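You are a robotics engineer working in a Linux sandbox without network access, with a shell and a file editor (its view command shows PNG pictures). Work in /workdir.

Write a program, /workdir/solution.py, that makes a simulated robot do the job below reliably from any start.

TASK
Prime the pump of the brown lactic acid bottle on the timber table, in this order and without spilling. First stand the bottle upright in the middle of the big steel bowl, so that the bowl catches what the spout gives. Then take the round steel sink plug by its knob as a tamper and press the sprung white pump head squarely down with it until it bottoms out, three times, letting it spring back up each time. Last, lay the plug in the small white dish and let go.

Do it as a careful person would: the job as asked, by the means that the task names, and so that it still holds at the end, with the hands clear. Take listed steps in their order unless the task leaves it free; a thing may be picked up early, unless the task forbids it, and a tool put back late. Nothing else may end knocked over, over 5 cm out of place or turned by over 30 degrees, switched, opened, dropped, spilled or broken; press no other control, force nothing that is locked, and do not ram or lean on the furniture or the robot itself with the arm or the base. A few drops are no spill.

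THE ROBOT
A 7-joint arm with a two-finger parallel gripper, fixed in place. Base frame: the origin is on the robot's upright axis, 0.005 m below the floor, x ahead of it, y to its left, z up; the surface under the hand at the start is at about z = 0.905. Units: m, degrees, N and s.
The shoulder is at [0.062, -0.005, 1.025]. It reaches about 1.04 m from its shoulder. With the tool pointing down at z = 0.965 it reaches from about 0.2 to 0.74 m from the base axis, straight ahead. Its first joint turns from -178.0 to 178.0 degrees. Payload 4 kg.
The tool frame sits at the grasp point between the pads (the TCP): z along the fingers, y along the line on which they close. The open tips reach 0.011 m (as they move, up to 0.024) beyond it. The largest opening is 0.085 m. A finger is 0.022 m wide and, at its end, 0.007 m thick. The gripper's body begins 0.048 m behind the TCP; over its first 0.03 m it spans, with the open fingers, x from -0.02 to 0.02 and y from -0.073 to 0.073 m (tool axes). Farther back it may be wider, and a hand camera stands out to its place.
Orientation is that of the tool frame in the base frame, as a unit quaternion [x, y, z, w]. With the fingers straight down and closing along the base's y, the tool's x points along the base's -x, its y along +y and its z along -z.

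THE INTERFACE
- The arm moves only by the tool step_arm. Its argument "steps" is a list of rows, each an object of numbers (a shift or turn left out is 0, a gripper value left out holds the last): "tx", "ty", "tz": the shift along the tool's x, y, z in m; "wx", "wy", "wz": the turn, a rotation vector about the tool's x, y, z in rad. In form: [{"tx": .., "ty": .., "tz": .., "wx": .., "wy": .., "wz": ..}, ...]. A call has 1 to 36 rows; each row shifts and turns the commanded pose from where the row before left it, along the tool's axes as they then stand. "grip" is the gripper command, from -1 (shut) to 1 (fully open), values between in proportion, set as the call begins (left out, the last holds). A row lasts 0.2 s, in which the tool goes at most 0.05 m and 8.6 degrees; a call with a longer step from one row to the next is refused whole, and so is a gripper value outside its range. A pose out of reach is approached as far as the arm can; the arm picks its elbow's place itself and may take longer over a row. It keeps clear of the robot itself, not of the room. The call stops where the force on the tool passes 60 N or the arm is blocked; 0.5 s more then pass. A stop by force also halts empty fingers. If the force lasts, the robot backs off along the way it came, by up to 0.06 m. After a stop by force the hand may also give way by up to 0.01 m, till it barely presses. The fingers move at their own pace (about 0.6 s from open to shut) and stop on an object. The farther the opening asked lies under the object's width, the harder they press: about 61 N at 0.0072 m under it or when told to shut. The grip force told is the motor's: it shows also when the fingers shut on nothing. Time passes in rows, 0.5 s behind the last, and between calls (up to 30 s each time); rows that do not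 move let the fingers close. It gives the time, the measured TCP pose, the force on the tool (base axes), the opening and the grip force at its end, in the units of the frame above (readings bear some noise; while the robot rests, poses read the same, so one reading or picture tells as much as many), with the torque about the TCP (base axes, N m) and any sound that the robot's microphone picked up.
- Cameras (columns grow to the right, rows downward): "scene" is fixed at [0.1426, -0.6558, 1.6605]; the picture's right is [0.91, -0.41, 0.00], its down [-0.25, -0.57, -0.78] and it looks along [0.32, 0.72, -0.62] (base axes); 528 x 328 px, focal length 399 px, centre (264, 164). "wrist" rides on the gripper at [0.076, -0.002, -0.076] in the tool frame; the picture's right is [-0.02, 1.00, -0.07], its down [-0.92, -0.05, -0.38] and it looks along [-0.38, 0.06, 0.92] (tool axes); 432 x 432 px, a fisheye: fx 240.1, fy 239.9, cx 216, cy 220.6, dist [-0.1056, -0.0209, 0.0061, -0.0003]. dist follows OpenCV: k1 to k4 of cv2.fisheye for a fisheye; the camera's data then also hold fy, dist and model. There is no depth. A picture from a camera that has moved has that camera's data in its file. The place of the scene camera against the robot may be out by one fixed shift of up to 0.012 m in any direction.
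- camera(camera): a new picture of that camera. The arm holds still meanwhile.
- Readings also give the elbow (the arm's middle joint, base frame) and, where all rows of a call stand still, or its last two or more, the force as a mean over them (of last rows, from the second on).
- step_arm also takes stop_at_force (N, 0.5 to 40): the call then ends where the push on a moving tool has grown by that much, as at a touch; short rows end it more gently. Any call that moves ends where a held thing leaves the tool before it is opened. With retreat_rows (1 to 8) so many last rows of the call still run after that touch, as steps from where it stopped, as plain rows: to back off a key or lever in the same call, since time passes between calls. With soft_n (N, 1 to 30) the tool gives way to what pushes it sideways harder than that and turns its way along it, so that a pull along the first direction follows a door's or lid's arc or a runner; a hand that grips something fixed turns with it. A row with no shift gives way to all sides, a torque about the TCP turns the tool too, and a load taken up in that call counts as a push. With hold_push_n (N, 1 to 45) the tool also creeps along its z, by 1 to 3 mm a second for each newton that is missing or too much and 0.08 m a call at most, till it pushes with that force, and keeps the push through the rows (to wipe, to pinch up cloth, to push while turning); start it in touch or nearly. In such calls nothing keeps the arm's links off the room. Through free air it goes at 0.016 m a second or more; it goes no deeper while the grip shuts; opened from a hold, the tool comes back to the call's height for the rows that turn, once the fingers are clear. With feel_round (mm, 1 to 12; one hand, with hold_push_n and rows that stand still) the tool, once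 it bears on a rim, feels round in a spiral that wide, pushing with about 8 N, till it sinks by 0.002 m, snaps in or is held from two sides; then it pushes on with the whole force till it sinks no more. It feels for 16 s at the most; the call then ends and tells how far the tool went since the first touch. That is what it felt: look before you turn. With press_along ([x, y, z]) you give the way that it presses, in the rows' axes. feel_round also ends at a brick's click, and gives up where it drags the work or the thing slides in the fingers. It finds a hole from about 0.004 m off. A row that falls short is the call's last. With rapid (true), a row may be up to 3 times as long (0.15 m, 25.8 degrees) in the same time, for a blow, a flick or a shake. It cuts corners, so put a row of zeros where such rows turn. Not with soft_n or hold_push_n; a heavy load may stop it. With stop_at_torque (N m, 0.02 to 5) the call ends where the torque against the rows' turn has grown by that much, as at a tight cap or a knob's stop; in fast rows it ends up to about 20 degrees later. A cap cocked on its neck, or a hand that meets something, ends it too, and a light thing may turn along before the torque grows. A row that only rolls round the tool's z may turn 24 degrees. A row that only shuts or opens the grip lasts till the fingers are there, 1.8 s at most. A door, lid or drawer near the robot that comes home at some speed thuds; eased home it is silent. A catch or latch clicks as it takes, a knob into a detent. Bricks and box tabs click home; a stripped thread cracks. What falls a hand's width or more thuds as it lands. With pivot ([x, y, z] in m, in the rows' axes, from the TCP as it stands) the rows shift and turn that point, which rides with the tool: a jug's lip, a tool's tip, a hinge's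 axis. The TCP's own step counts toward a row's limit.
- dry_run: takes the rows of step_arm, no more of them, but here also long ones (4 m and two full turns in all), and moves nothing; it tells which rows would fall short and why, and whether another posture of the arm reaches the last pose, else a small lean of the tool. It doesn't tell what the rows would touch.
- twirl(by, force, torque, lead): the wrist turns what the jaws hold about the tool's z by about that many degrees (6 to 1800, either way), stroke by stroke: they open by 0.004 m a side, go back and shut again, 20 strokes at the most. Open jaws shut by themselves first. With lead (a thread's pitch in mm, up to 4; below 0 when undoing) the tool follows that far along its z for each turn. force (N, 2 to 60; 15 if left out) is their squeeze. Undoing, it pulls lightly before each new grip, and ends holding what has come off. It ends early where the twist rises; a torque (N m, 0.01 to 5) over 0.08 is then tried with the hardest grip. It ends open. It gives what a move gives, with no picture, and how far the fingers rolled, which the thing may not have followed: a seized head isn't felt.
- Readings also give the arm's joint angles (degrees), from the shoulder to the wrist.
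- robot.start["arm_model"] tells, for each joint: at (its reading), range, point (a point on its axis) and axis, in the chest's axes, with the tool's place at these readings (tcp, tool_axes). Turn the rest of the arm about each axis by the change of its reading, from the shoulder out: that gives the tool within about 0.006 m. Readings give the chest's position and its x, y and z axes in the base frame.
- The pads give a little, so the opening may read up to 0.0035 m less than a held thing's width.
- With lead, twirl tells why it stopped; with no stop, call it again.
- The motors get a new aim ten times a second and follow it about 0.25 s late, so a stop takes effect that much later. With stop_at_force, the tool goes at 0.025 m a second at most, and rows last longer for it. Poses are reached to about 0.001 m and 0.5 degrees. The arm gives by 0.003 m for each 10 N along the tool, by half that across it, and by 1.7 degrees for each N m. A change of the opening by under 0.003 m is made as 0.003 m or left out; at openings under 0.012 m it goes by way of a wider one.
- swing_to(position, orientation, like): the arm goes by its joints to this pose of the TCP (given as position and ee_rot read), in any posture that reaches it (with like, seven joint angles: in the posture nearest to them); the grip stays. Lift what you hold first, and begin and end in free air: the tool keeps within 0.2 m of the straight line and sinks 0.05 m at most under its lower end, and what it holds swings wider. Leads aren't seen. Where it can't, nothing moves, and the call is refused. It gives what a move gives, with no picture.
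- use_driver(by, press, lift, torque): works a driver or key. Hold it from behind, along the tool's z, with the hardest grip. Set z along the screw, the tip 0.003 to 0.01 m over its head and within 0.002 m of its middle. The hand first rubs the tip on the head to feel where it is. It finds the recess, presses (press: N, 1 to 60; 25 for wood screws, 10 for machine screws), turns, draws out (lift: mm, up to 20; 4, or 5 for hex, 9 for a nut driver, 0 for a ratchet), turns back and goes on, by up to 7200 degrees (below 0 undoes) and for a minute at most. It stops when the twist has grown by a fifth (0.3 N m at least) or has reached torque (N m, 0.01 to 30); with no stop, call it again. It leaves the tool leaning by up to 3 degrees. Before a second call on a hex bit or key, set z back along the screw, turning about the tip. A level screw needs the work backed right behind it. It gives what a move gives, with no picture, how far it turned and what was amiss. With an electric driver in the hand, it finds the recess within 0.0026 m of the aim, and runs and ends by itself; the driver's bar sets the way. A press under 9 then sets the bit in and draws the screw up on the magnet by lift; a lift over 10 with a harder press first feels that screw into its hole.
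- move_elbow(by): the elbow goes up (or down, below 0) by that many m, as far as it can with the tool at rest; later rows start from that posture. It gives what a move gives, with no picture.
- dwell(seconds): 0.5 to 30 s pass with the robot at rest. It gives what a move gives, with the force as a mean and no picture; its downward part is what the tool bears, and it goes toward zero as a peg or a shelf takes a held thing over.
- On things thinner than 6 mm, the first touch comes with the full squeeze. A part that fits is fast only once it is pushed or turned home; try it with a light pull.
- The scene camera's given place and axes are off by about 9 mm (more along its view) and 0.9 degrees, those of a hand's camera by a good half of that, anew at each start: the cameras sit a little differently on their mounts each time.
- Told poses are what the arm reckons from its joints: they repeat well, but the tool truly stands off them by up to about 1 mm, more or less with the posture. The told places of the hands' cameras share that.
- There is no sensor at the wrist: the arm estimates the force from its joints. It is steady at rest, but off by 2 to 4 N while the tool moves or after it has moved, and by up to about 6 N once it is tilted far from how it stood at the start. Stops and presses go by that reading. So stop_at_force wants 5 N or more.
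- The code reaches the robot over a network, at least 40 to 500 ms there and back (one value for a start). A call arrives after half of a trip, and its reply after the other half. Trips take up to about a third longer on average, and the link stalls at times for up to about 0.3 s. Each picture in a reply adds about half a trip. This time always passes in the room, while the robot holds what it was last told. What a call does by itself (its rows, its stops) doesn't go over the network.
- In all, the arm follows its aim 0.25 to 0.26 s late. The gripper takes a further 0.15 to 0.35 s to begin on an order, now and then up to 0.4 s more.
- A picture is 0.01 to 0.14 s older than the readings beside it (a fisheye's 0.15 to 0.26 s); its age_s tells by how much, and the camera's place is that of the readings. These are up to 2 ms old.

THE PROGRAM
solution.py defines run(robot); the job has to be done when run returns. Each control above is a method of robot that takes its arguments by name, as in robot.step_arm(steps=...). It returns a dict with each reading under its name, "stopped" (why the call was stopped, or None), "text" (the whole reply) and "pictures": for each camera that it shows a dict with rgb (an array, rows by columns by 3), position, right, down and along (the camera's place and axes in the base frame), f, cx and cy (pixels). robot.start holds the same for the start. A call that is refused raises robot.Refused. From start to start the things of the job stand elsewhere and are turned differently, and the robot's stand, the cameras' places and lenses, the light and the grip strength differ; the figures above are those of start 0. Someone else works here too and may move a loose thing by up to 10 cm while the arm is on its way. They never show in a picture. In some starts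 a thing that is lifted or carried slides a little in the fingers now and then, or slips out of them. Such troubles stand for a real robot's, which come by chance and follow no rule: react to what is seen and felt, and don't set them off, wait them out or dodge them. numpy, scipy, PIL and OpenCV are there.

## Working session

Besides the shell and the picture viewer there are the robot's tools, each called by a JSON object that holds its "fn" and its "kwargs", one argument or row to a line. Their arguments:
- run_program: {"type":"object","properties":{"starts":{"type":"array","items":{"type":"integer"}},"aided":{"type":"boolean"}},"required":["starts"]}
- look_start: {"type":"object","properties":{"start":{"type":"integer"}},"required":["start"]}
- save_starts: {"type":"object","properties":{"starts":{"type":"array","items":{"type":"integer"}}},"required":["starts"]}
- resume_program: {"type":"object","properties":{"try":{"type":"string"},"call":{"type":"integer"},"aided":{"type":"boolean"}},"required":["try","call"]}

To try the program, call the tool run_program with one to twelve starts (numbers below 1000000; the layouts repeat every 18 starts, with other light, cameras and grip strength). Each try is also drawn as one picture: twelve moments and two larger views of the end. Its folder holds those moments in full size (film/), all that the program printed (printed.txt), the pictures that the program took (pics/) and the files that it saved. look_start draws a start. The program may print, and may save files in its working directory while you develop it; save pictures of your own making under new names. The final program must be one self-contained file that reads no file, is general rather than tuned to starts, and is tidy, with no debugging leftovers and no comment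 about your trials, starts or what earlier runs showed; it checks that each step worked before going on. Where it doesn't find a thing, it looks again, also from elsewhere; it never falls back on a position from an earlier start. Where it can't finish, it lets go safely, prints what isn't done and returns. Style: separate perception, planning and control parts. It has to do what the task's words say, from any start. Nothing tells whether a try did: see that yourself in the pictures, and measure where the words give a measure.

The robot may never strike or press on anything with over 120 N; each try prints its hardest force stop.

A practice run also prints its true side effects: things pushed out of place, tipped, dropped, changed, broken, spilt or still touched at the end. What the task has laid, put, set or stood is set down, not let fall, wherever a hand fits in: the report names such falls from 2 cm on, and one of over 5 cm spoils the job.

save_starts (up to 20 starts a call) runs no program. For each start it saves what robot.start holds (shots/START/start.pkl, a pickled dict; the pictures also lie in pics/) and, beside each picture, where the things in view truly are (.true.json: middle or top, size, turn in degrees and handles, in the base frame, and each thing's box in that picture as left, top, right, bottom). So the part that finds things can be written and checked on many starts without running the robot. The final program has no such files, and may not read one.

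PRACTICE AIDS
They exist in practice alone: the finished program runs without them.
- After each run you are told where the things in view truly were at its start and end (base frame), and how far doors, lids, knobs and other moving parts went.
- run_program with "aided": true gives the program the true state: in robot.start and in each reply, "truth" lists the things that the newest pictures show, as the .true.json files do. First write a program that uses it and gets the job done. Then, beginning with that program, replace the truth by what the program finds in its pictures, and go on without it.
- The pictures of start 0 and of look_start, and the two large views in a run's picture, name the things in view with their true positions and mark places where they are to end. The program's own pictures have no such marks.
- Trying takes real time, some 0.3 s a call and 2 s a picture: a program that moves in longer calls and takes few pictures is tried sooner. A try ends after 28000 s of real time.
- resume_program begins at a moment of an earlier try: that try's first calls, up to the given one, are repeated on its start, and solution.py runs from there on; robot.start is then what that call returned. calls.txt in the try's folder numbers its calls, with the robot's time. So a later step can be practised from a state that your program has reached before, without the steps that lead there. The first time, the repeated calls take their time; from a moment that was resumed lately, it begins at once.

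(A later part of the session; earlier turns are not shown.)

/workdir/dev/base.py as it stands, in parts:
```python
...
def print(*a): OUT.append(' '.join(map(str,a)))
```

{"fn": "run_program", "kwargs": {
  "starts": [24,26,27,29,32,34],
  "aided": true
}}

```text
start 24: the program ran to its end; ended at 151 s after 117 calls; force stops 0; side effects: none; picture: runs/006_start24/film.png
truly, at the start (base frame, m): lactic acid bottle middle [0.482, -0.164, 0.953], turned -83.0 degrees; kitchen bowl top [0.379, 0.08, 0.897], turned 90.0 degrees; plug middle [0.545, 0.214, 0.907], turned -144.0 degrees; acid pump middle [0.467, -0.166, 1.038], slid to -0.0 (shut 0.0, open 0.013); weighing dish middle [0.423, 0.435, 0.905], turned -84.0 degrees; acid pump collar middle [0.482, -0.164, 0.959], turned -83.0 degrees; mixing bowl middle [0.379, 0.08, 0.939], turned 90.0 degrees; beer goblet middle [0.599, -0.303, 0.968], turned 95.0 degrees; coaster middle [0.599, -0.303, 0.894], turned -175.0 degrees
truly, at the end (base frame, m): lactic acid bottle middle [0.381, 0.082, 0.957], turned -49.0 degrees; plug middle [0.422, 0.436, 0.927], turned -128.0 degrees; acid pump middle [0.37, 0.073, 1.042], slid to -0.0 (shut 0.0, open 0.013); weighing dish middle [0.422, 0.435, 0.905], turned -84.0 degrees; rinse beaker middle [0.587, 0.414, 0.941], turned -77.0 degrees; water beaker middle [0.69, 0.491, 0.941], turned -105.0 degrees; teaspoon middle [0.643, 0.633, 0.9], turned -124.0 degrees; calibration key middle [0.707, 0.326, 0.919], slid to -0.0 (shut 0.0, open 0.002); pH meter middle [0.692, 0.317, 0.905], turned -150.0 degrees; pH meter switch middle [0.729, 0.344, 0.92], slid to 0.0 (shut 0.0, open 0.008); acid pump collar middle [0.381, 0.082, 0.963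], turned -49.0 degrees; mixing bowl middle [0.379, 0.08, 0.939], turned 90.0 degrees; kitchen scale tare button middle [0.603, 0.744, 0.912], slid to -0.0 (shut 0.0, open 0.002); wort beaker middle [0.809, 0.435, 0.941], turned -155.0 degrees
truly, parts that move: acid pump slides from 0 (shut) to 13 (open) mm: -0 at the start, -0 to 13 on the way, -0 at the end; calibration key slides from 0 (shut) to 2 (open) mm: -0 at the start, -0 to -0 on the way, -0 at the end; pH meter switch slides from 0 (shut) to 8 (open) mm: 0 at the start, 0 to 0 on the way, 0 at the end; kitchen scale tare button slides from 0 (shut) to 2 (open) mm: -0 at the start, -0 to -0 on the way, -0 at the end

start 26: the program ran to its end; ended at 187 s after 137 calls; force stops 0; side effects: none; picture: runs/006_start26/film.png
truly, at the start (base frame, m): lactic acid bottle middle [0.429, -0.216, 0.958], turned -98.0 degrees; kitchen bowl top [0.641, -0.073, 0.902], turned -16.0 degrees; plug middle [0.584, 0.148, 0.912], turned 2.0 degrees; acid pump middle [0.415, -0.215, 1.043], slid to -0.0 (shut 0.0, open 0.013); weighing dish middle [0.471, 0.527, 0.91], turned 55.0 degrees; acid pump collar middle [0.429, -0.216, 0.964], turned -98.0 degrees; mixing bowl middle [0.641, -0.073, 0.944], turned -16.0 degrees
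truly, at the end (base frame, m): lactic acid bottle middle [0.641, -0.07, 0.962], turned -74.0 degrees; plug middle [0.474, 0.527, 0.932], turned 38.0 degrees; acid pump middle [0.626, -0.074, 1.047], slid to -0.0 (shut 0.0, open 0.013); weighing dish middle [0.474, 0.527, 0.91], turned 55.0 degrees; rinse beaker middle [0.572, 0.403, 0.946], turned -148.0 degrees; kitchen scale tare button middle [0.704, 0.647, 0.917], slid to -0.0 (shut 0.0, open 0.002); water beaker middle [0.707, 0.326, 0.946], turned -162.0 degrees; teaspoon middle [0.812, 0.511, 0.905], turned 147.0 degrees; calibration key middle [0.692, 0.239, 0.924], slid to -0.0 (shut 0.0, open 0.002); pH meter middle [0.675, 0.237, 0.91], turned -171.0 degrees; pH meter switch middle [0.72, 0.248, 0.925], slid to 0.0 (shut 0.0, open 0.008); kitchen scale middle [0.794, 0.695, 0.907], turned -95.0 degrees; wort beaker middle [0.843, 0.411, 0.946], turned -173.0 degrees
truly, parts that move: acid pump slides from 0 (shut) to 13 (open) mm: -0 at the start, -0 to 13 on the way, -0 at the end; calibration key slides from 0 (shut) to 2 (open) mm: -0 at the start, -0 to -0 on the way, -0 at the end; pH meter switch slides from 0 (shut) to 8 (open) mm: 0 at the start, 0 to 0 on the way, 0 at the end; kitchen scale tare button slides from 0 (shut) to 2 (open) mm: -0 at the start, -0 to -0 on the way, -0 at the end

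start 27: the program ran to its end; ended at 210 s after 145 calls; force stops 0; side effects: none; picture: runs/006_start27/film.png
truly, at the start (base frame, m): lactic acid bottle middle [0.496, -0.125, 0.953], turned -91.0 degrees; kitchen bowl top [0.447, 0.101, 0.898], turned 52.0 degrees; plug middle [0.642, 0.284, 0.907], turned -51.0 degrees; acid pump middle [0.481, -0.125, 1.039], slid to -0.0 (shut 0.0, open 0.013); weighing dish middle [0.37, 0.388, 0.905], turned -161.0 degrees; acid pump collar middle [0.496, -0.125, 0.96], turned -91.0 degrees; mixing bowl middle [0.447, 0.101, 0.939], turned 52.0 degrees; beer goblet middle [0.577, -0.327, 0.968], turned 136.0 degrees
truly, at the end (base frame, m): lactic acid bottle middle [0.446, 0.1, 0.957], turned -60.0 degrees; plug middle [0.37, 0.387, 0.927], turned -20.0 degrees; acid pump middle [0.433, 0.093, 1.043], slid to -0.0 (shut 0.0, open 0.013); weighing dish middle [0.37, 0.387, 0.905], turned -162.0 degrees; rinse beaker middle [0.537, 0.542, 0.941], turned -99.0 degrees; calibration key middle [0.613, 0.407, 0.919], slid to -0.0 (shut 0.0, open 0.002); pH meter middle [0.598, 0.397, 0.906], turned -147.0 degrees; pH meter switch middle [0.634, 0.426, 0.92], slid to 0.0 (shut 0.0, open 0.008); acid pump collar middle [0.446, 0.1, 0.964], turned -60.0 degrees; mixing bowl middle [0.449, 0.102, 0.939], turned 52.0 degrees; water beaker middle [0.703, 0.57, 0.941], turned -72.0 degrees; teaspoon middle [0.673, 0.662, 0.901], turned -133.0 degrees
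truly, parts that move: acid pump slides from 0 (shut) to 13 (open) mm: -0 at the start, -0 to 13 on the way, -0 at the end; calibration key slides from 0 (shut) to 2 (open) mm: -0 at the start, -0 to -0 on the way, -0 at the end; pH meter switch slides from 0 (shut) to 8 (open) mm: 0 at the start, 0 to 0 on the way, 0 at the end

start 29: the program ran to its end; ended at 174 s after 136 calls; force stops 0; side effects: none; picture: runs/006_start29/film.png
truly, at the start (base frame, m): lactic acid bottle middle [0.524, -0.265, 0.961], turned -97.0 degrees; kitchen bowl top [0.661, -0.074, 0.905], turned 46.0 degrees; plug middle [0.402, 0.236, 0.915], turned -87.0 degrees; acid pump middle [0.51, -0.263, 1.046], slid to -0.0 (shut 0.0, open 0.013); weighing dish middle [0.54, 0.36, 0.913], turned -100.0 degrees; calibration key middle [0.707, 0.21, 0.927], slid to -0.0 (shut 0.0, open 0.002); rinse beaker middle [0.666, 0.368, 0.949], turned -81.0 degrees; pH meter middle [0.69, 0.202, 0.913], turned -156.0 degrees
truly, at the end (base frame, m): lactic acid bottle middle [0.655, -0.072, 0.965], turned -74.0 degrees; kitchen bowl top [0.661, -0.074, 0.905], turned 46.0 degrees; plug middle [0.54, 0.361, 0.935], turned -81.0 degrees; acid pump middle [0.64, -0.076, 1.05], slid to -0.0 (shut 0.0, open 0.013); weighing dish middle [0.54, 0.361, 0.913], turned -101.0 degrees; rinse beaker middle [0.666, 0.368, 0.949], turned -81.0 degrees; calibration key middle [0.707, 0.21, 0.927], slid to -0.0 (shut 0.0, open 0.002); pH meter switch middle [0.731, 0.225, 0.928], slid to 0.0 (shut 0.0, open 0.008); pH meter middle [0.69, 0.202, 0.913], turned -156.0 degrees; teaspoon middle [0.787, 0.462, 0.908], turned 153.0 degrees; water beaker middle [0.83, 0.337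, 0.949], turned -140.0 degrees; kitchen scale tare button middle [0.78, 0.612, 0.92], slid to -0.0 (shut 0.0, open 0.002); wort beaker middle [0.939, 0.351, 0.949], turned 174.0 degrees; acid pump collar middle [0.655, -0.072, 0.971], turned -74.0 degrees
truly, parts that move: acid pump slides from 0 (shut) to 13 (open) mm: -0 at the start, -0 to 13 on the way, -0 at the end; calibration key slides from 0 (shut) to 2 (open) mm: -0 at the start, -0 to -0 on the way, -0 at the end; pH meter switch slides from 0 (shut) to 8 (open) mm: 0 at the start, 0 to 0 on the way, 0 at the end; kitchen scale tare button slides from 0 (shut) to 2 (open) mm: -0 at the start, -0 to -0 on the way, -0 at the end

start 32: the program ran to its end; ended at 182 s after 129 calls; force stops 0; side effects: none; picture: runs/006_start32/film.png
truly, at the start (base frame, m): lactic acid bottle middle [0.433, -0.252, 0.954], turned -86.0 degrees; kitchen bowl top [0.679, -0.047, 0.898], turned 8.0 degrees; plug middle [0.403, 0.265, 0.908], turned -122.0 degrees; acid pump middle [0.418, -0.253, 1.04], slid to -0.0 (shut 0.0, open 0.013); weighing dish middle [0.294, 0.279, 0.906], turned -160.0 degrees; acid pump collar middle [0.433, -0.252, 0.96], turned -86.0 degrees; calibration key middle [0.597, 0.224, 0.92], slid to -0.0 (shut 0.0, open 0.002); pH meter middle [0.583, 0.236, 0.906], turned 139.0 degrees; mixing bowl middle [0.679, -0.047, 0.94], turned 8.0 degrees
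truly, at the end (base frame, m): lactic acid bottle middle [0.671, -0.044, 0.958], turned -64.0 degrees; kitchen bowl top [0.677, -0.046, 0.898], turned 8.0 degrees; plug middle [0.294, 0.281, 0.928], turned -109.0 degrees; acid pump middle [0.658, -0.051, 1.044], slid to -0.0 (shut 0.0, open 0.013); weighing dish middle [0.294, 0.281, 0.906], turned -162.0 degrees; rinse beaker middle [0.566, 0.359, 0.942], turned -155.0 degrees; calibration key middle [0.597, 0.224, 0.92], slid to -0.0 (shut 0.0, open 0.002); pH meter middle [0.583, 0.236, 0.906], turned 139.0 degrees; pH meter switch middle [0.62, 0.208, 0.921], slid to 0.0 (shut 0.0, open 0.008); water beaker middle [0.7, 0.431, 0.942], turned -104.0 degrees
truly, parts that move: acid pump slides from 0 (shut) to 13 (open) mm: -0 at the start, -0 to 13 on the way, -0 at the end; calibration key slides from 0 (shut) to 2 (open) mm: -0 at the start, -0 to -0 on the way, -0 at the end; pH meter switch slides from 0 (shut) to 8 (open) mm: 0 at the start, 0 to 0 on the way, 0 at the end

start 34: the program ran to its end; ended at 165 s after 132 calls; force stops 0; side effects: none; picture: runs/006_start34/film.png
truly, at the start (base frame, m): lactic acid bottle middle [0.472, -0.293, 0.96], turned -102.0 degrees; kitchen bowl top [0.666, -0.129, 0.905], turned -179.0 degrees; plug middle [0.399, 0.174, 0.914], turned -128.0 degrees; acid pump middle [0.458, -0.29, 1.046], slid to -0.0 (shut 0.0, open 0.013); weighing dish middle [0.544, 0.195, 0.913], turned -30.0 degrees; acid pump collar middle [0.472, -0.293, 0.967], turned -102.0 degrees; mixing bowl middle [0.666, -0.129, 0.946], turned -179.0 degrees
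truly, at the end (base frame, m): lactic acid bottle middle [0.669, -0.128, 0.964], turned -79.0 degrees; plug middle [0.544, 0.195, 0.934], turned -131.0 degrees; acid pump middle [0.655, -0.131, 1.05], slid to -0.0 (shut 0.0, open 0.013); weighing dish middle [0.544, 0.195, 0.913], turned -30.0 degrees; calibration key middle [0.731, 0.144, 0.926], slid to -0.0 (shut 0.0, open 0.002); pH meter middle [0.716, 0.135, 0.913], turned -150.0 degrees; pH meter switch middle [0.754, 0.162, 0.927], slid to 0.0 (shut 0.0, open 0.008); rinse beaker middle [0.705, 0.362, 0.949], turned -156.0 degrees; water beaker middle [0.805, 0.31, 0.949], turned -113.0 degrees; acid pump collar middle [0.669, -0.128, 0.971], turned -79.0 degrees; mixing bowl middle [0.667, -0.129, 0.946], turned -179.0 degrees; wort beaker middle [0.922, 0.22, 0.949], turned -152.0 degrees
truly, parts that move: acid pump slides from 0 (shut) to 13 (open) mm: -0 at the start, -0 to 13 on the way, -0 at the end; calibration key slides from 0 (shut) to 2 (open) mm: -0 at the start, -0 to -0 on the way, -0 at the end; pH meter switch slides from 0 (shut) to 8 (open) mm: 0 at the start, 0 to 0 on the way, 0 at the end
```

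```bash
cd /workdir; grep -H 'EVENT\|short\|left the' runs/006*/out.txt | cut -c6-200; grep -H -m1 'PRESS' runs/006*/out.txt | cut -c6-220
```

```text
006_start27/out.txt:[0.6382 0.2821 1.0077] [0.6377, 0.2825, 0.969] F [2.0, 0.1, -1.5] 0.0 37.7 stopped in row 5: the held thing left the tool; the commanded pose is now the measured one 91.3 [36,
006_start27/out.txt:EVENT plug lost at 0.08
006_start24/out.txt:PRESS (np.float64(1.0728), 26.8) 0.0144 0.013 [0.381, 0.082, 1.053] 0 0 38.1
006_start26/out.txt:PRESS (np.float64(1.0792), 40.3) 0.013 0.013 [0.646, -0.074, 1.058] 1 0 65.9
006_start27/out.txt:PRESS (np.float64(1.0737), 46.3) 0.0135 0.013 [0.448, 0.101, 1.053] 0 0 47.0
006_start29/out.txt:PRESS (np.float64(1.0825), 35.2) 0.0127 0.013 [0.667, -0.073, 1.061] 0 0 58.5
006_start32/out.txt:PRESS (np.float64(1.0749), 30.2) 0.0133 0.013 [0.676, -0.044, 1.054] 1 0 65.9
006_start34/out.txt:PRESS (np.float64(1.0811), 35.6) 0.0131 0.013 [0.671, -0.129, 1.061] 0 0 54.9
```

```bash
cd /workdir; cat > dev/inhand.py <<'EOF'
import pickle,numpy as np,glob,sys
from scipy.spatial.transform import Rotation as Rot
for f in sorted(glob.glob(f'runs/{sys.argv[1]}*/log.pkl')):
    L=pickle.load(open(f,'rb')); print(f)
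    for name,tags,h in (('lactic acid bottle',('bottle held','bottle over bowl'),0),('plug',('plug held','pump peek','pressed','dish peek'),0)):
        o=[]
        for r in L:
            if r['tag'] not in tags: continue
            T={t['name']:t for t in r['truth']}; s=r['state']
            if name not in T: continue
            R=Rot.from_quat(s['ee_rot']); y=R.apply([0,1,0]); out=np.cross([0,0,1],y); d=np.array(T[name]['centre'])-s['position']
            o.append(f"({d@out*1e3:.0f},{d[2]*1e3:.0f} t{T[name]['tilt']})")
        print('  ',' '.join(o))
EOF
python3 dev/inhand.py 00[56]
```

```text
runs/005_start0/log.pkl
   (4,-68 t0) (4,-68 t0) (4,-68 t0) (4,-68 t0) (4,-68 t0) (4,-68 t0) (4,-68 t0) (4,-68 t0) (4,-68 t0)
   (6,-21 t0) (6,-21 t0) (5,-21 t0) (6,-22 t0) (6,-20 t0) (6,-22 t0) (6,-21 t0) (6,-21 t1) (6,-21 t0) (5,-22 t0) (5,-21 t0) (4,-22 t2) (4,-21 t1) (4,-22 t1) (4,-22 t1) (5,-21 t1)
runs/005_start1/log.pkl
   (6,-67 t0) (6,-67 t0) (6,-67 t0) (5,-66 t0) (6,-67 t0) (6,-66 t0) (6,-67 t0) (6,-67 t0) (7,-67 t0)
   (5,-20 t0) (6,-21 t0) (6,-20 t0) (6,-20 t0) (5,-21 t0) (6,-20 t0) (5,-20 t0) (5,-20 t2) (5,-21 t0) (5,-21 t2) (5,-21 t0) (4,-20 t2) (4,-24 t1) (4,-24 t1) (4,-24 t1) (4,-25 t1)
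runs/005_start2/log.pkl
   (4,-68 t0) (4,-67 t0) (3,-68 t0) (4,-68 t0) (4,-68 t0) (3,-67 t0) (3,-68 t0) (4,-68 t0) (4,-68 t0)
   (5,-21 t0) (5,-21 t0) (5,-22 t0) (5,-21 t0) (5,-22 t0) (5,-22 t0) (5,-20 t0) (4,-20 t1) (5,-20 t0) (5,-20 t2) (5,-20 t0) (5,-20 t2) (4,-19 t2) (5,-19 t2) (5,-20 t1) (5,-20 t1)
runs/005_start3/log.pkl
   (6,-67 t0) (5,-66 t0) (5,-66 t0) (5,-67 t0) (5,-67 t0) (6,-67 t1) (5,-67 t1) (5,-67 t1) (5,-67 t0)
   (4,-21 t0) (5,-21 t0) (6,-20 t0) (5,-21 t0) (4,-21 t0) (5,-21 t0) (5,-21 t0) (4,-21 t0) (4,-21 t0) (3,-21 t1) (4,-21 t0) (4,-21 t1) (3,-20 t1) (3,-21 t1) (3,-21 t1) (3,-21 t1)
runs/005_start4/log.pkl
   (4,-68 t0) (4,-68 t0) (4,-68 t0) (4,-68 t0) (4,-68 t0) (4,-67 t0) (5,-68 t0) (4,-68 t0) (4,-68 t0)
   (5,-21 t0) (5,-21 t0) (5,-21 t0) (5,-21 t0) (6,-21 t0) (6,-22 t0) (6,-20 t0) (5,-21 t2) (6,-20 t0) (5,-20 t2) (6,-20 t0) (5,-20 t2) (6,-20 t2) (5,-20 t2) (5,-21 t2) (6,-20 t2)
runs/005_start5/log.pkl
   (7,-67 t0) (7,-67 t0) (6,-67 t0) (6,-68 t0) (7,-68 t0) (7,-67 t0) (7,-67 t0) (7,-67 t0) (7,-67 t0)
   (4,-20 t0) (4,-21 t0) (4,-21 t0) (4,-21 t0) (4,-21 t0) (4,-21 t0) (4,-19 t0) (5,-19 t1) (4,-19 t0) (4,-19 t1) (4,-19 t0) (4,-19 t1) (4,-19 t1) (4,-19 t1) (4,-20 t1) (3,-20 t1)
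runs/006_start24/log.pkl
   (5,-69 t1) (5,-69 t1) (6,-69 t0) (6,-69 t0) (6,-69 t0) (5,-69 t0)
   (4,-21 t0) (3,-21 t0) (3,-21 t0) (4,-21 t1) (3,-20 t0) (3,-20 t0) (4,-20 t0) (4,-20 t1) (4,-20 t0) (4,-20 t0) (4,-20 t0) (4,-20 t0) (4,-20 t0) (4,-20 t0)
runs/006_start26/log.pkl
   (6,-68 t0) (5,-67 t0) (6,-68 t0) (5,-68 t0) (5,-67 t0) (5,-68 t0)
   (5,-21 t0) (5,-22 t0) (5,-22 t0) (6,-21 t0) (7,-21 t1) (5,-21 t2) (6,-22 t0) (6,-21 t2) (6,-21 t0) (5,-22 t2) (5,-22 t2) (4,-22 t2) (4,-21 t2) (5,-21 t2)
runs/006_start27/log.pkl
   (5,-68 t0) (4,-68 t0) (4,-67 t0) (5,-68 t0) (5,-68 t0) (5,-68 t0)
   (4,-22 t0) (5,-62 t0) (5,-21 t0) (4,-21 t0) (4,-21 t0) (5,-20 t1) (4,-21 t0) (3,-24 t1) (3,-21 t0) (3,-21 t1) (3,-21 t0) (3,-26 t2) (2,-26 t2) (2,-26 t2) (2,-26 t2) (3,-26 t2)
runs/006_start29/log.pkl
   (4,-67 t0) (5,-68 t0) (5,-67 t0) (5,-67 t0) (5,-68 t0) (4,-67 t0)
   (6,-22 t0) (7,-22 t0) (7,-22 t0) (6,-22 t0) (7,-22 t0) (7,-22 t2) (7,-22 t0) (7,-22 t3) (7,-21 t0) (6,-22 t3) (6,-21 t3) (6,-21 t3) (5,-22 t3) (6,-21 t3)
runs/006_start32/log.pkl
   (2,-68 t0) (2,-68 t0) (2,-67 t0) (2,-68 t0) (2,-68 t0) (2,-68 t0)
   (6,-21 t0) (5,-21 t0) (6,-21 t0) (5,-21 t0) (6,-21 t1) (5,-21 t2) (6,-21 t0) (5,-20 t2) (6,-21 t0) (5,-21 t2) (5,-21 t2) (5,-21 t2) (5,-21 t2) (5,-20 t2)
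runs/006_start34/log.pkl
   (5,-68 t0) (6,-68 t0) (6,-68 t0) (6,-69 t0) (7,-68 t0) (6,-69 t0)
   (5,-22 t0) (5,-21 t0) (5,-21 t0) (5,-21 t0) (6,-20 t0) (4,-21 t2) (5,-21 t0) (4,-21 t2) (5,-21 t0) (4,-20 t2) (5,-21 t2) (4,-20 t2) (5,-20 t2) (4,-21 t2)
```

```bash
cd /workdir; grep -B14 -A4 -m2 PRESS runs/006_start29/out.txt | sed -E "s/'size.*'yaw/yaw/; s/'foot_top_z': \[[^]]*\],//; s/'moves.*//; s/None [0-9.]* \[[^]]*\]//" | cut -c1-150; python3 - <<'EOF'
import pickle
for s in (29,32,26):
  L=pickle.load(open(f'/workdir/runs/006_start{s}/log.pkl','rb'))
  for r in L:
    if r['tag'] in ('pump peek','pressed'):
        T={t['name']:t for t in r['truth']}
        print(s,r['tag'],[ (T[n]['centre'][:2],T[n]['tilt']) for n in ('lactic acid bottle','mixing bowl') if n in T], r['state']['ee_rot'],r['state']['ft_torque'])
EOF
```

```text
[ 0.6568 -0.0735  1.0982] [0.6583, -0.0722, 1.1002] F [-0.2, 1.3, 0.1] 0.0208 58.7  {}
[ 0.6568 -0.0735  1.0902] [0.6581, -0.0721, 1.095] F [0.2, 1.3, 3.5] 0.0208 59.0  {'mean force': [0.18, 1.33, 3.43]}
[ 0.6568 -0.0735  1.0822] [0.6582, -0.0721, 1.0921] F [-0.3, 1.3, 10.5] 0.0208 58.9  {'mean force': [-0.56, 1.41, 10.32]}
[ 0.6568 -0.0735  1.0792] [0.6581, -0.0721, 1.091] F [-0.2, 1.0, 12.8] 0.0208 58.9  {'mean force': [-0.27, 1.07, 12.85]}
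[ 0.6568 -0.0735  1.0762] [0.6582, -0.0722, 1.0902] F [-1.1, 0.5, 14.9] 0.0208 58.6  {'mean force': [-1.3, 0.5, 14.84]}
[ 0.6568 -0.0735  1.0732] [0.6583, -0.0722, 1.0891] F [-1.4, 0.7, 17.7] 0.0208 58.6  {'mean force': [-1.62, 0.79, 17.69]}
[ 0.6568 -0.0735  1.0702] [0.6588, -0.0722, 1.0882] F [-0.9, -0.5, 19.2] 0.0208 58.7  {'mean force': [-1.25, -0.34, 19.29]}
[ 0.6568 -0.0735  1.0672] [0.6588, -0.0721, 1.0872] F [0.2, -0.2, 21.3] 0.0208 58.3  {'mean force': [-0.3, -0.09, 21.28]}
[ 0.6568 -0.0735  1.0642] [0.6588, -0.0721, 1.086] F [-0.8, 0.7, 24.1] 0.0208 58.6  {'mean force': [-0.94, 0.65, 24.03]}
[ 0.6568 -0.0735  1.0612] [0.6587, -0.0721, 1.0852] F [-0.7, 0.6, 26.0] 0.0208 58.8  {'mean force': [-0.89, 0.61, 26.12]}
[ 0.6568 -0.0735  1.0582] [0.659, -0.0723, 1.0839] F [-1.1, 1.0, 28.2] 0.0208 58.8  {'mean force': [-1.37, 0.99, 28.26]}
[ 0.6568 -0.0735  1.0552] [0.6593, -0.0722, 1.0829] F [-2.1, 1.2, 30.1] 0.0208 58.3  {'mean force': [-2.26, 1.21, 30.15]}
[ 0.6568 -0.0735  1.0522] [0.6596, -0.0722, 1.0825] F [-2.9, 1.3, 32.2] 0.0208 58.9  {'mean force': [-3.03, 1.25, 32.24]}
[ 0.6568 -0.0735  1.0492] [0.6602, -0.0721, 1.0825] F [-3.9, 1.3, 35.2] 0.0208 58.5  {'mean force': [-4.17, 1.33, 35.33]}
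PRESS (np.float64(1.0825), 35.2) 0.0127 0.013 [0.667, -0.073, 1.061] 0 0 58.5
[ 0.6568 -0.0735  1.1202] [0.6579, -0.0716, 1.1223] F [1.2, 1.3, 0.1] 0.0208 59.0  {}
[ 0.5654 -0.0616  1.1352] [0.5664, -0.0599, 1.137] F [0.3, 1.1, -0.4] 0.0208 58.7  {}
{'name': 'plug', 'centre': [0.573, -0.061, 1.115], yaw': -128.0, 'tilt': 2,  'handles': [[0.573, -0.061, 1.124]]} -0.0
[ 0.6548 -0.0725  1.1202] [0.6566, -0.0714, 1.121] F [0.9, 0.4, -0.5] 0.0208 59.0  {}
[ 0.6548 -0.0725  1.0982] [0.6557, -0.0711, 1.0995] F [0.5, 0.6, 0.2] 0.0208 58.5  {}
[ 0.6548 -0.0725  1.0902] [0.6561, -0.0711, 1.0949] F [-1.4, 0.2, 3.8] 0.0208 58.9  {'mean force': [-1.15, 0.33, 3.63]}
[ 0.6548 -0.0725  1.0822] [0.6562, -0.0713, 1.0921] F [-1.8, 0.8, 10.5] 0.0208 59.1  {'mean force': [-1.81, 0.77, 10.41]}
[ 0.6548 -0.0725  1.0792] [0.6564, -0.0712, 1.0913] F [-2.6, 1.4, 12.0] 0.0208 58.8  {'mean force': [-2.56, 1.45, 12.04]}
[ 0.6548 -0.0725  1.0762] [0.6566, -0.0711, 1.0902] F [-3.5, 1.2, 14.0] 0.0208 58.8  {'mean force': [-3.52, 1.2, 14.12]}
[ 0.6548 -0.0725  1.0732] [0.6568, -0.0713, 1.0891] F [-1.9, 1.1, 16.1] 0.0208 58.7  {'mean force': [-2.75, 1.24, 16.23]}
[ 0.6548 -0.0725  1.0702] [0.6569, -0.0714, 1.0881] F [-1.9, 1.2, 18.1] 0.0208 58.5  {'mean force': [-2.17, 1.33, 18.22]}
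[ 0.6548 -0.0725  1.0672] [0.6571, -0.0715, 1.0872] F [-2.0, 0.9, 20.7] 0.0208 58.8  {'mean force': [-2.16, 0.85, 20.67]}
[ 0.6548 -0.0725  1.0642] [0.6571, -0.0712, 1.0861] F [-1.9, 1.3, 23.4] 0.0208 58.9  {'mean force': [-2.12, 1.24, 23.35]}
[ 0.6548 -0.0725  1.0612] [0.6572, -0.071, 1.085] F [-1.5, 0.9, 26.0] 0.0208 58.7  {'mean force': [-1.72, 0.95, 25.99]}
[ 0.6548 -0.0725  1.0582] [0.6575, -0.0713, 1.084] F [-2.3, 1.1, 28.5] 0.0208 59.2  {'mean force': [-2.54, 1.14, 28.53]}
[ 0.6548 -0.0725  1.0552] [0.6577, -0.0714, 1.0829] F [-3.0, 1.2, 30.7] 0.0208 58.6  {'mean force': [-3.2, 1.15, 30.64]}
[ 0.6548 -0.0725  1.0522] [0.6581, -0.0714, 1.0826] F [-2.2, 1.5, 32.4] 0.0208 58.7  {'mean force': [-2.4, 1.56, 32.49]}
[ 0.6548 -0.0725  1.0492] [0.6583, -0.0714, 1.0826] F [-2.7, 1.7, 36.2] 0.0208 58.6  {'mean force': [-2.89, 1.69, 36.21]}
PRESS (np.float64(1.0826), 36.2) 0.0126 0.013 [0.665, -0.072, 1.061] 0 0 58.6
[ 0.6548 -0.0725  1.1202] [0.6562, -0.0708, 1.1217] F [0.3, 0.5, 0.7] 0.0208 58.8  {}
[ 0.5634 -0.0616  1.1352] [0.5646, -0.0595, 1.1365] F [0.0, 1.6, 0.7] 0.0208 58.5  {}
{'name': 'plug', 'centre': [0.571, -0.061, 1.114], yaw': -128.0, 'tilt': 3,  'handles': [[0.571, -0.061, 1.123]]} -0.0
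[ 0.6528 -0.0725  1.1202] [0.6543, -0.0709, 1.1208] F [1.3, 0.2, -0.1] 0.0208 58.6  {}
29 pump peek [([0.661, -0.074], 0), ([0.661, -0.074], 0)] [0.984, -0.055, 0.172, 0.013] [-0.38, 0.03, -0.05]
29 pressed [([0.662, -0.074], 0), ([0.661, -0.074], 0)] [0.98, -0.055, 0.192, 0.013] [-0.2, 0.18, 0.22]
29 pump peek [([0.659, -0.073], 0), ([0.661, -0.074], 0)] [0.984, -0.054, 0.171, 0.013] [-0.09, -0.03, -0.07]
29 pressed [([0.66, -0.073], 0), ([0.661, -0.074], 0)] [0.98, -0.054, 0.193, 0.013] [-0.08, 0.09, 0.11]
29 pump peek [([0.657, -0.073], 0), ([0.661, -0.074], 0)] [0.984, -0.054, 0.171, 0.013] [-0.22, 0.03, -0.03]
29 pressed [([0.658, -0.073], 0), ([0.661, -0.074], 0)] [0.979, -0.054, 0.195, 0.013] [-0.18, 0.21, 0.22]
29 pump peek [([0.655, -0.072], 0), ([0.661, -0.074], 0)] [0.984, -0.054, 0.172, 0.013] [-0.16, 0.06, -0.01]
32 pump peek [([0.675, -0.044], 0), ([0.679, -0.047], 0)] [0.985, -0.037, 0.171, 0.004] [-0.04, -0.55, 0.07]
32 pressed [([0.676, -0.044], 0), ([0.679, -0.047], 0)] [0.981, -0.037, 0.191, 0.004] [-0.06, -0.49, 0.11]
32 pump peek [([0.674, -0.044], 0), ([0.679, -0.047], 0)] [0.985, -0.037, 0.171, 0.004] [0.12, -0.16, 0.11]
32 pressed [([0.674, -0.044], 0), ([0.679, -0.047], 0)] [0.981, -0.037, 0.19, 0.004] [-0.1, -0.43, 0.14]
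32 pump peek [([0.673, -0.044], 0), ([0.678, -0.046], 0)] [0.985, -0.037, 0.171, 0.004] [0.14, -0.58, 0.0]
32 pressed [([0.673, -0.044], 0), ([0.679, -0.046], 0)] [0.981, -0.037, 0.19, 0.004] [-0.17, -0.45, 0.01]
32 pump peek [([0.671, -0.044], 0), ([0.677, -0.046], 0)] [0.985, -0.037, 0.171, 0.004] [-0.14, -0.58, 0.01]
26 pump peek [([0.642, -0.071], 0), ([0.641, -0.073], 0)] [0.983, -0.06, 0.173, 0.012] [0.17, -0.05, 0.27]
26 pressed [([0.642, -0.071], 0), ([0.642, -0.073], 0)] [0.979, -0.06, 0.193, 0.01] [0.29, 0.24, 0.29]
26 pump peek [([0.64, -0.071], 0), ([0.639, -0.072], 0)] [0.983, -0.06, 0.173, 0.012] [0.19, -0.06, 0.03]
26 pressed [([0.641, -0.071], 0), ([0.64, -0.072], 0)] [0.98, -0.059, 0.189, 0.011] [0.29, 0.22, 0.32]
26 pump peek [([0.64, -0.07], 0), ([0.639, -0.072], 0)] [0.983, -0.06, 0.173, 0.012] [0.36, -0.34, 0.07]
26 pressed [([0.643, -0.071], 0), ([0.641, -0.072], 0)] [0.98, -0.059, 0.191, 0.012] [0.21, 0.24, 0.25]
26 pump peek [([0.641, -0.07], 0), ([0.639, -0.072], 0)] [0.983, -0.06, 0.172, 0.013] [0.21, -0.05, 0.12]
```

{"fn": "save_starts", "kwargs": {
  "starts": [1001,2002,3003,4004,5005,6006,7007,8008,9009,10010,110011,220012,330013,440014,550015,660016,770017,880018,990019,123456]
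}}

```text
shots/1001: start.pkl, pics/000_scene.true.json, pics/000_wrist.true.json
shots/2002: start.pkl, pics/000_scene.true.json, pics/000_wrist.true.json
shots/3003: start.pkl, pics/000_scene.true.json, pics/000_wrist.true.json
shots/4004: start.pkl, pics/000_scene.true.json, pics/000_wrist.true.json
shots/5005: start.pkl, pics/000_scene.true.json, pics/000_wrist.true.json
shots/6006: start.pkl, pics/000_scene.true.json, pics/000_wrist.true.json
shots/7007: start.pkl, pics/000_scene.true.json, pics/000_wrist.true.json
shots/8008: start.pkl, pics/000_scene.true.json, pics/000_wrist.true.json
shots/9009: start.pkl, pics/000_scene.true.json, pics/000_wrist.true.json
shots/10010: start.pkl, pics/000_scene.true.json, pics/000_wrist.true.json
shots/110011: start.pkl, pics/000_scene.true.json, pics/000_wrist.true.json
shots/220012: start.pkl, pics/000_scene.true.json, pics/000_wrist.true.json
shots/330013: start.pkl, pics/000_scene.true.json, pics/000_wrist.true.json
shots/440014: start.pkl, pics/000_scene.true.json, pics/000_wrist.true.json
shots/550015: start.pkl, pics/000_scene.true.json, pics/000_wrist.true.json
shots/660016: start.pkl, pics/000_scene.true.json, pics/000_wrist.true.json
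shots/770017: start.pkl, pics/000_scene.true.json, pics/000_wrist.true.json
shots/880018: start.pkl, pics/000_scene.true.json, pics/000_wrist.true.json
shots/990019: start.pkl, pics/000_scene.true.json, pics/000_wrist.true.json
shots/123456: start.pkl, pics/000_scene.true.json, pics/000_wrist.true.json
```

```bash
cd /workdir; python3 -c "
import pickle,json,numpy as np,os,cv2
W=[]
for i in sorted(map(int,os.listdir('shots'))):
    if i<100: continue
    d=pickle.load(open(f'shots/{i}/start.pkl','rb'))
    T={}
    for c in ('wrist','scene'):
        for t in json.load(open(f'shots/{i}/pics/000_{c}.true.json'))['things']: T[t['name']]=t
    w=d['pictures']['wrist']
    print(i,i%18,[T[n]['size'][::2] for n in ('lactic acid bottle','plug','weighing dish','mixing bowl') if n in T],T['plug']['centre'],w['f'],np.round(w['position']-d['position'],3),np.round(w['along'],2))
    a=cv2.resize(w['rgb'][...,::-1],(260,260),interpolation=cv2.INTER_AREA);cv2.putText(a,str(i),(5,15),0,.5,(0,255,0),1);W.append(a)
cv2.imwrite('dev/z.png',np.vstack([np.hstack(W[5*r:5*r+5]) for r in range(4)]))
"
```

```text
1001 11 [[0.08, 0.119], [0.068, 0.027], [0.08, 0.024]] [0.402, 0.236, 0.915] 242.0 [-0.085 -0.002  0.08 ] [ 0.49  0.01 -0.87]
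2002 4 [[0.08, 0.119], [0.068, 0.027], [0.08, 0.024]] [0.542, 0.206, 0.913] 222.4 [-0.077 -0.001  0.078] [ 0.42  0.02 -0.91]
3003 15 [[0.08, 0.119], [0.068, 0.027], [0.08, 0.024], [0.2, 0.091]] [0.631, 0.229, 0.906] 242.0 [-0.078  0.007  0.077] [ 0.41  0.   -0.91]
4004 8 [[0.08, 0.119], [0.068, 0.027], [0.08, 0.024]] [0.584, 0.148, 0.912] 242.4 [-0.08   0.001  0.075] [ 0.37  0.02 -0.93]
5005 1 [[0.08, 0.119], [0.068, 0.027], [0.08, 0.024]] [0.401, 0.202, 0.909] 248.2 [-0.076  0.001  0.081] [ 0.48  0.06 -0.88]
6006 12 [[0.08, 0.119], [0.068, 0.027], [0.08, 0.024], [0.2, 0.091]] [0.353, 0.254, 0.918] 240.4 [-0.085  0.005  0.079] [ 0.43  0.05 -0.9 ]
7007 5 [[0.08, 0.119], [0.068, 0.027], [0.08, 0.024], [0.2, 0.091]] [0.5, 0.283, 0.92] 250.6 [-0.082 -0.005  0.075] [ 0.45  0.01 -0.89]
8008 16 [[0.08, 0.119], [0.068, 0.027], [0.08, 0.024]] [0.399, 0.174, 0.914] 236.0 [-0.077  0.002  0.08 ] [ 0.49  0.   -0.87]
9009 9 [[0.08, 0.119], [0.068, 0.027], [0.08, 0.024], [0.2, 0.091]] [0.642, 0.284, 0.907] 256.4 [-0.081  0.     0.075] [ 0.49  0.03 -0.87]
10010 2 [[0.08, 0.119], [0.068, 0.027], [0.08, 0.024]] [0.359, 0.185, 0.919] 233.5 [-0.086  0.     0.08 ] [ 0.41  0.04 -0.91]
110011 13 [[0.08, 0.119], [0.068, 0.027], [0.08, 0.024], [0.2, 0.091]] [0.336, 0.173, 0.912] 231.1 [-0.081  0.004  0.076] [ 0.44 -0.01 -0.9 ]
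123456 12 [[0.08, 0.119], [0.068, 0.027], [0.08, 0.024], [0.2, 0.091]] [0.353, 0.254, 0.918] 235.3 [-0.083  0.006  0.075] [ 0.48 -0.04 -0.87]
220012 16 [[0.08, 0.119], [0.068, 0.027], [0.08, 0.024], [0.2, 0.091]] [0.399, 0.174, 0.914] 237.5 [-0.077 -0.002  0.077] [ 0.35  0.06 -0.93]
330013 1 [[0.08, 0.119], [0.068, 0.027], [0.08, 0.024]] [0.401, 0.202, 0.909] 239.6 [-0.082 -0.001  0.077] [ 0.42 -0.07 -0.9 ]
440014 4 [[0.08, 0.119], [0.068, 0.027], [0.08, 0.024]] [0.542, 0.206, 0.913] 259.7 [-0.084 -0.002  0.077] [ 0.38  0.02 -0.92]
550015 7 [[0.08, 0.119], [0.068, 0.027], [0.08, 0.024]] [0.368, 0.303, 0.921] 259.4 [-0.077 -0.005  0.079] [ 0.41 -0.   -0.91]
660016 10 [[0.08, 0.119], [0.068, 0.027], [0.08, 0.024], [0.2, 0.091]] [0.395, 0.139, 0.907] 232.8 [-0.08   0.003  0.075] [ 0.41  0.   -0.91]
770017 13 [[0.08, 0.119], [0.068, 0.027], [0.08, 0.024], [0.2, 0.091]] [0.336, 0.173, 0.912] 246.6 [-0.086 -0.001  0.079] [ 0.4  -0.05 -0.91]
880018 16 [[0.08, 0.119], [0.068, 0.027], [0.08, 0.024]] [0.399, 0.174, 0.914] 233.5 [-0.079  0.001  0.076] [ 0.41 -0.06 -0.91]
990019 1 [[0.08, 0.119], [0.068, 0.027], [0.08, 0.024]] [0.401, 0.202, 0.909] 236.1 [-0.077  0.001  0.079] [ 0.49 -0.03 -0.87]
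```

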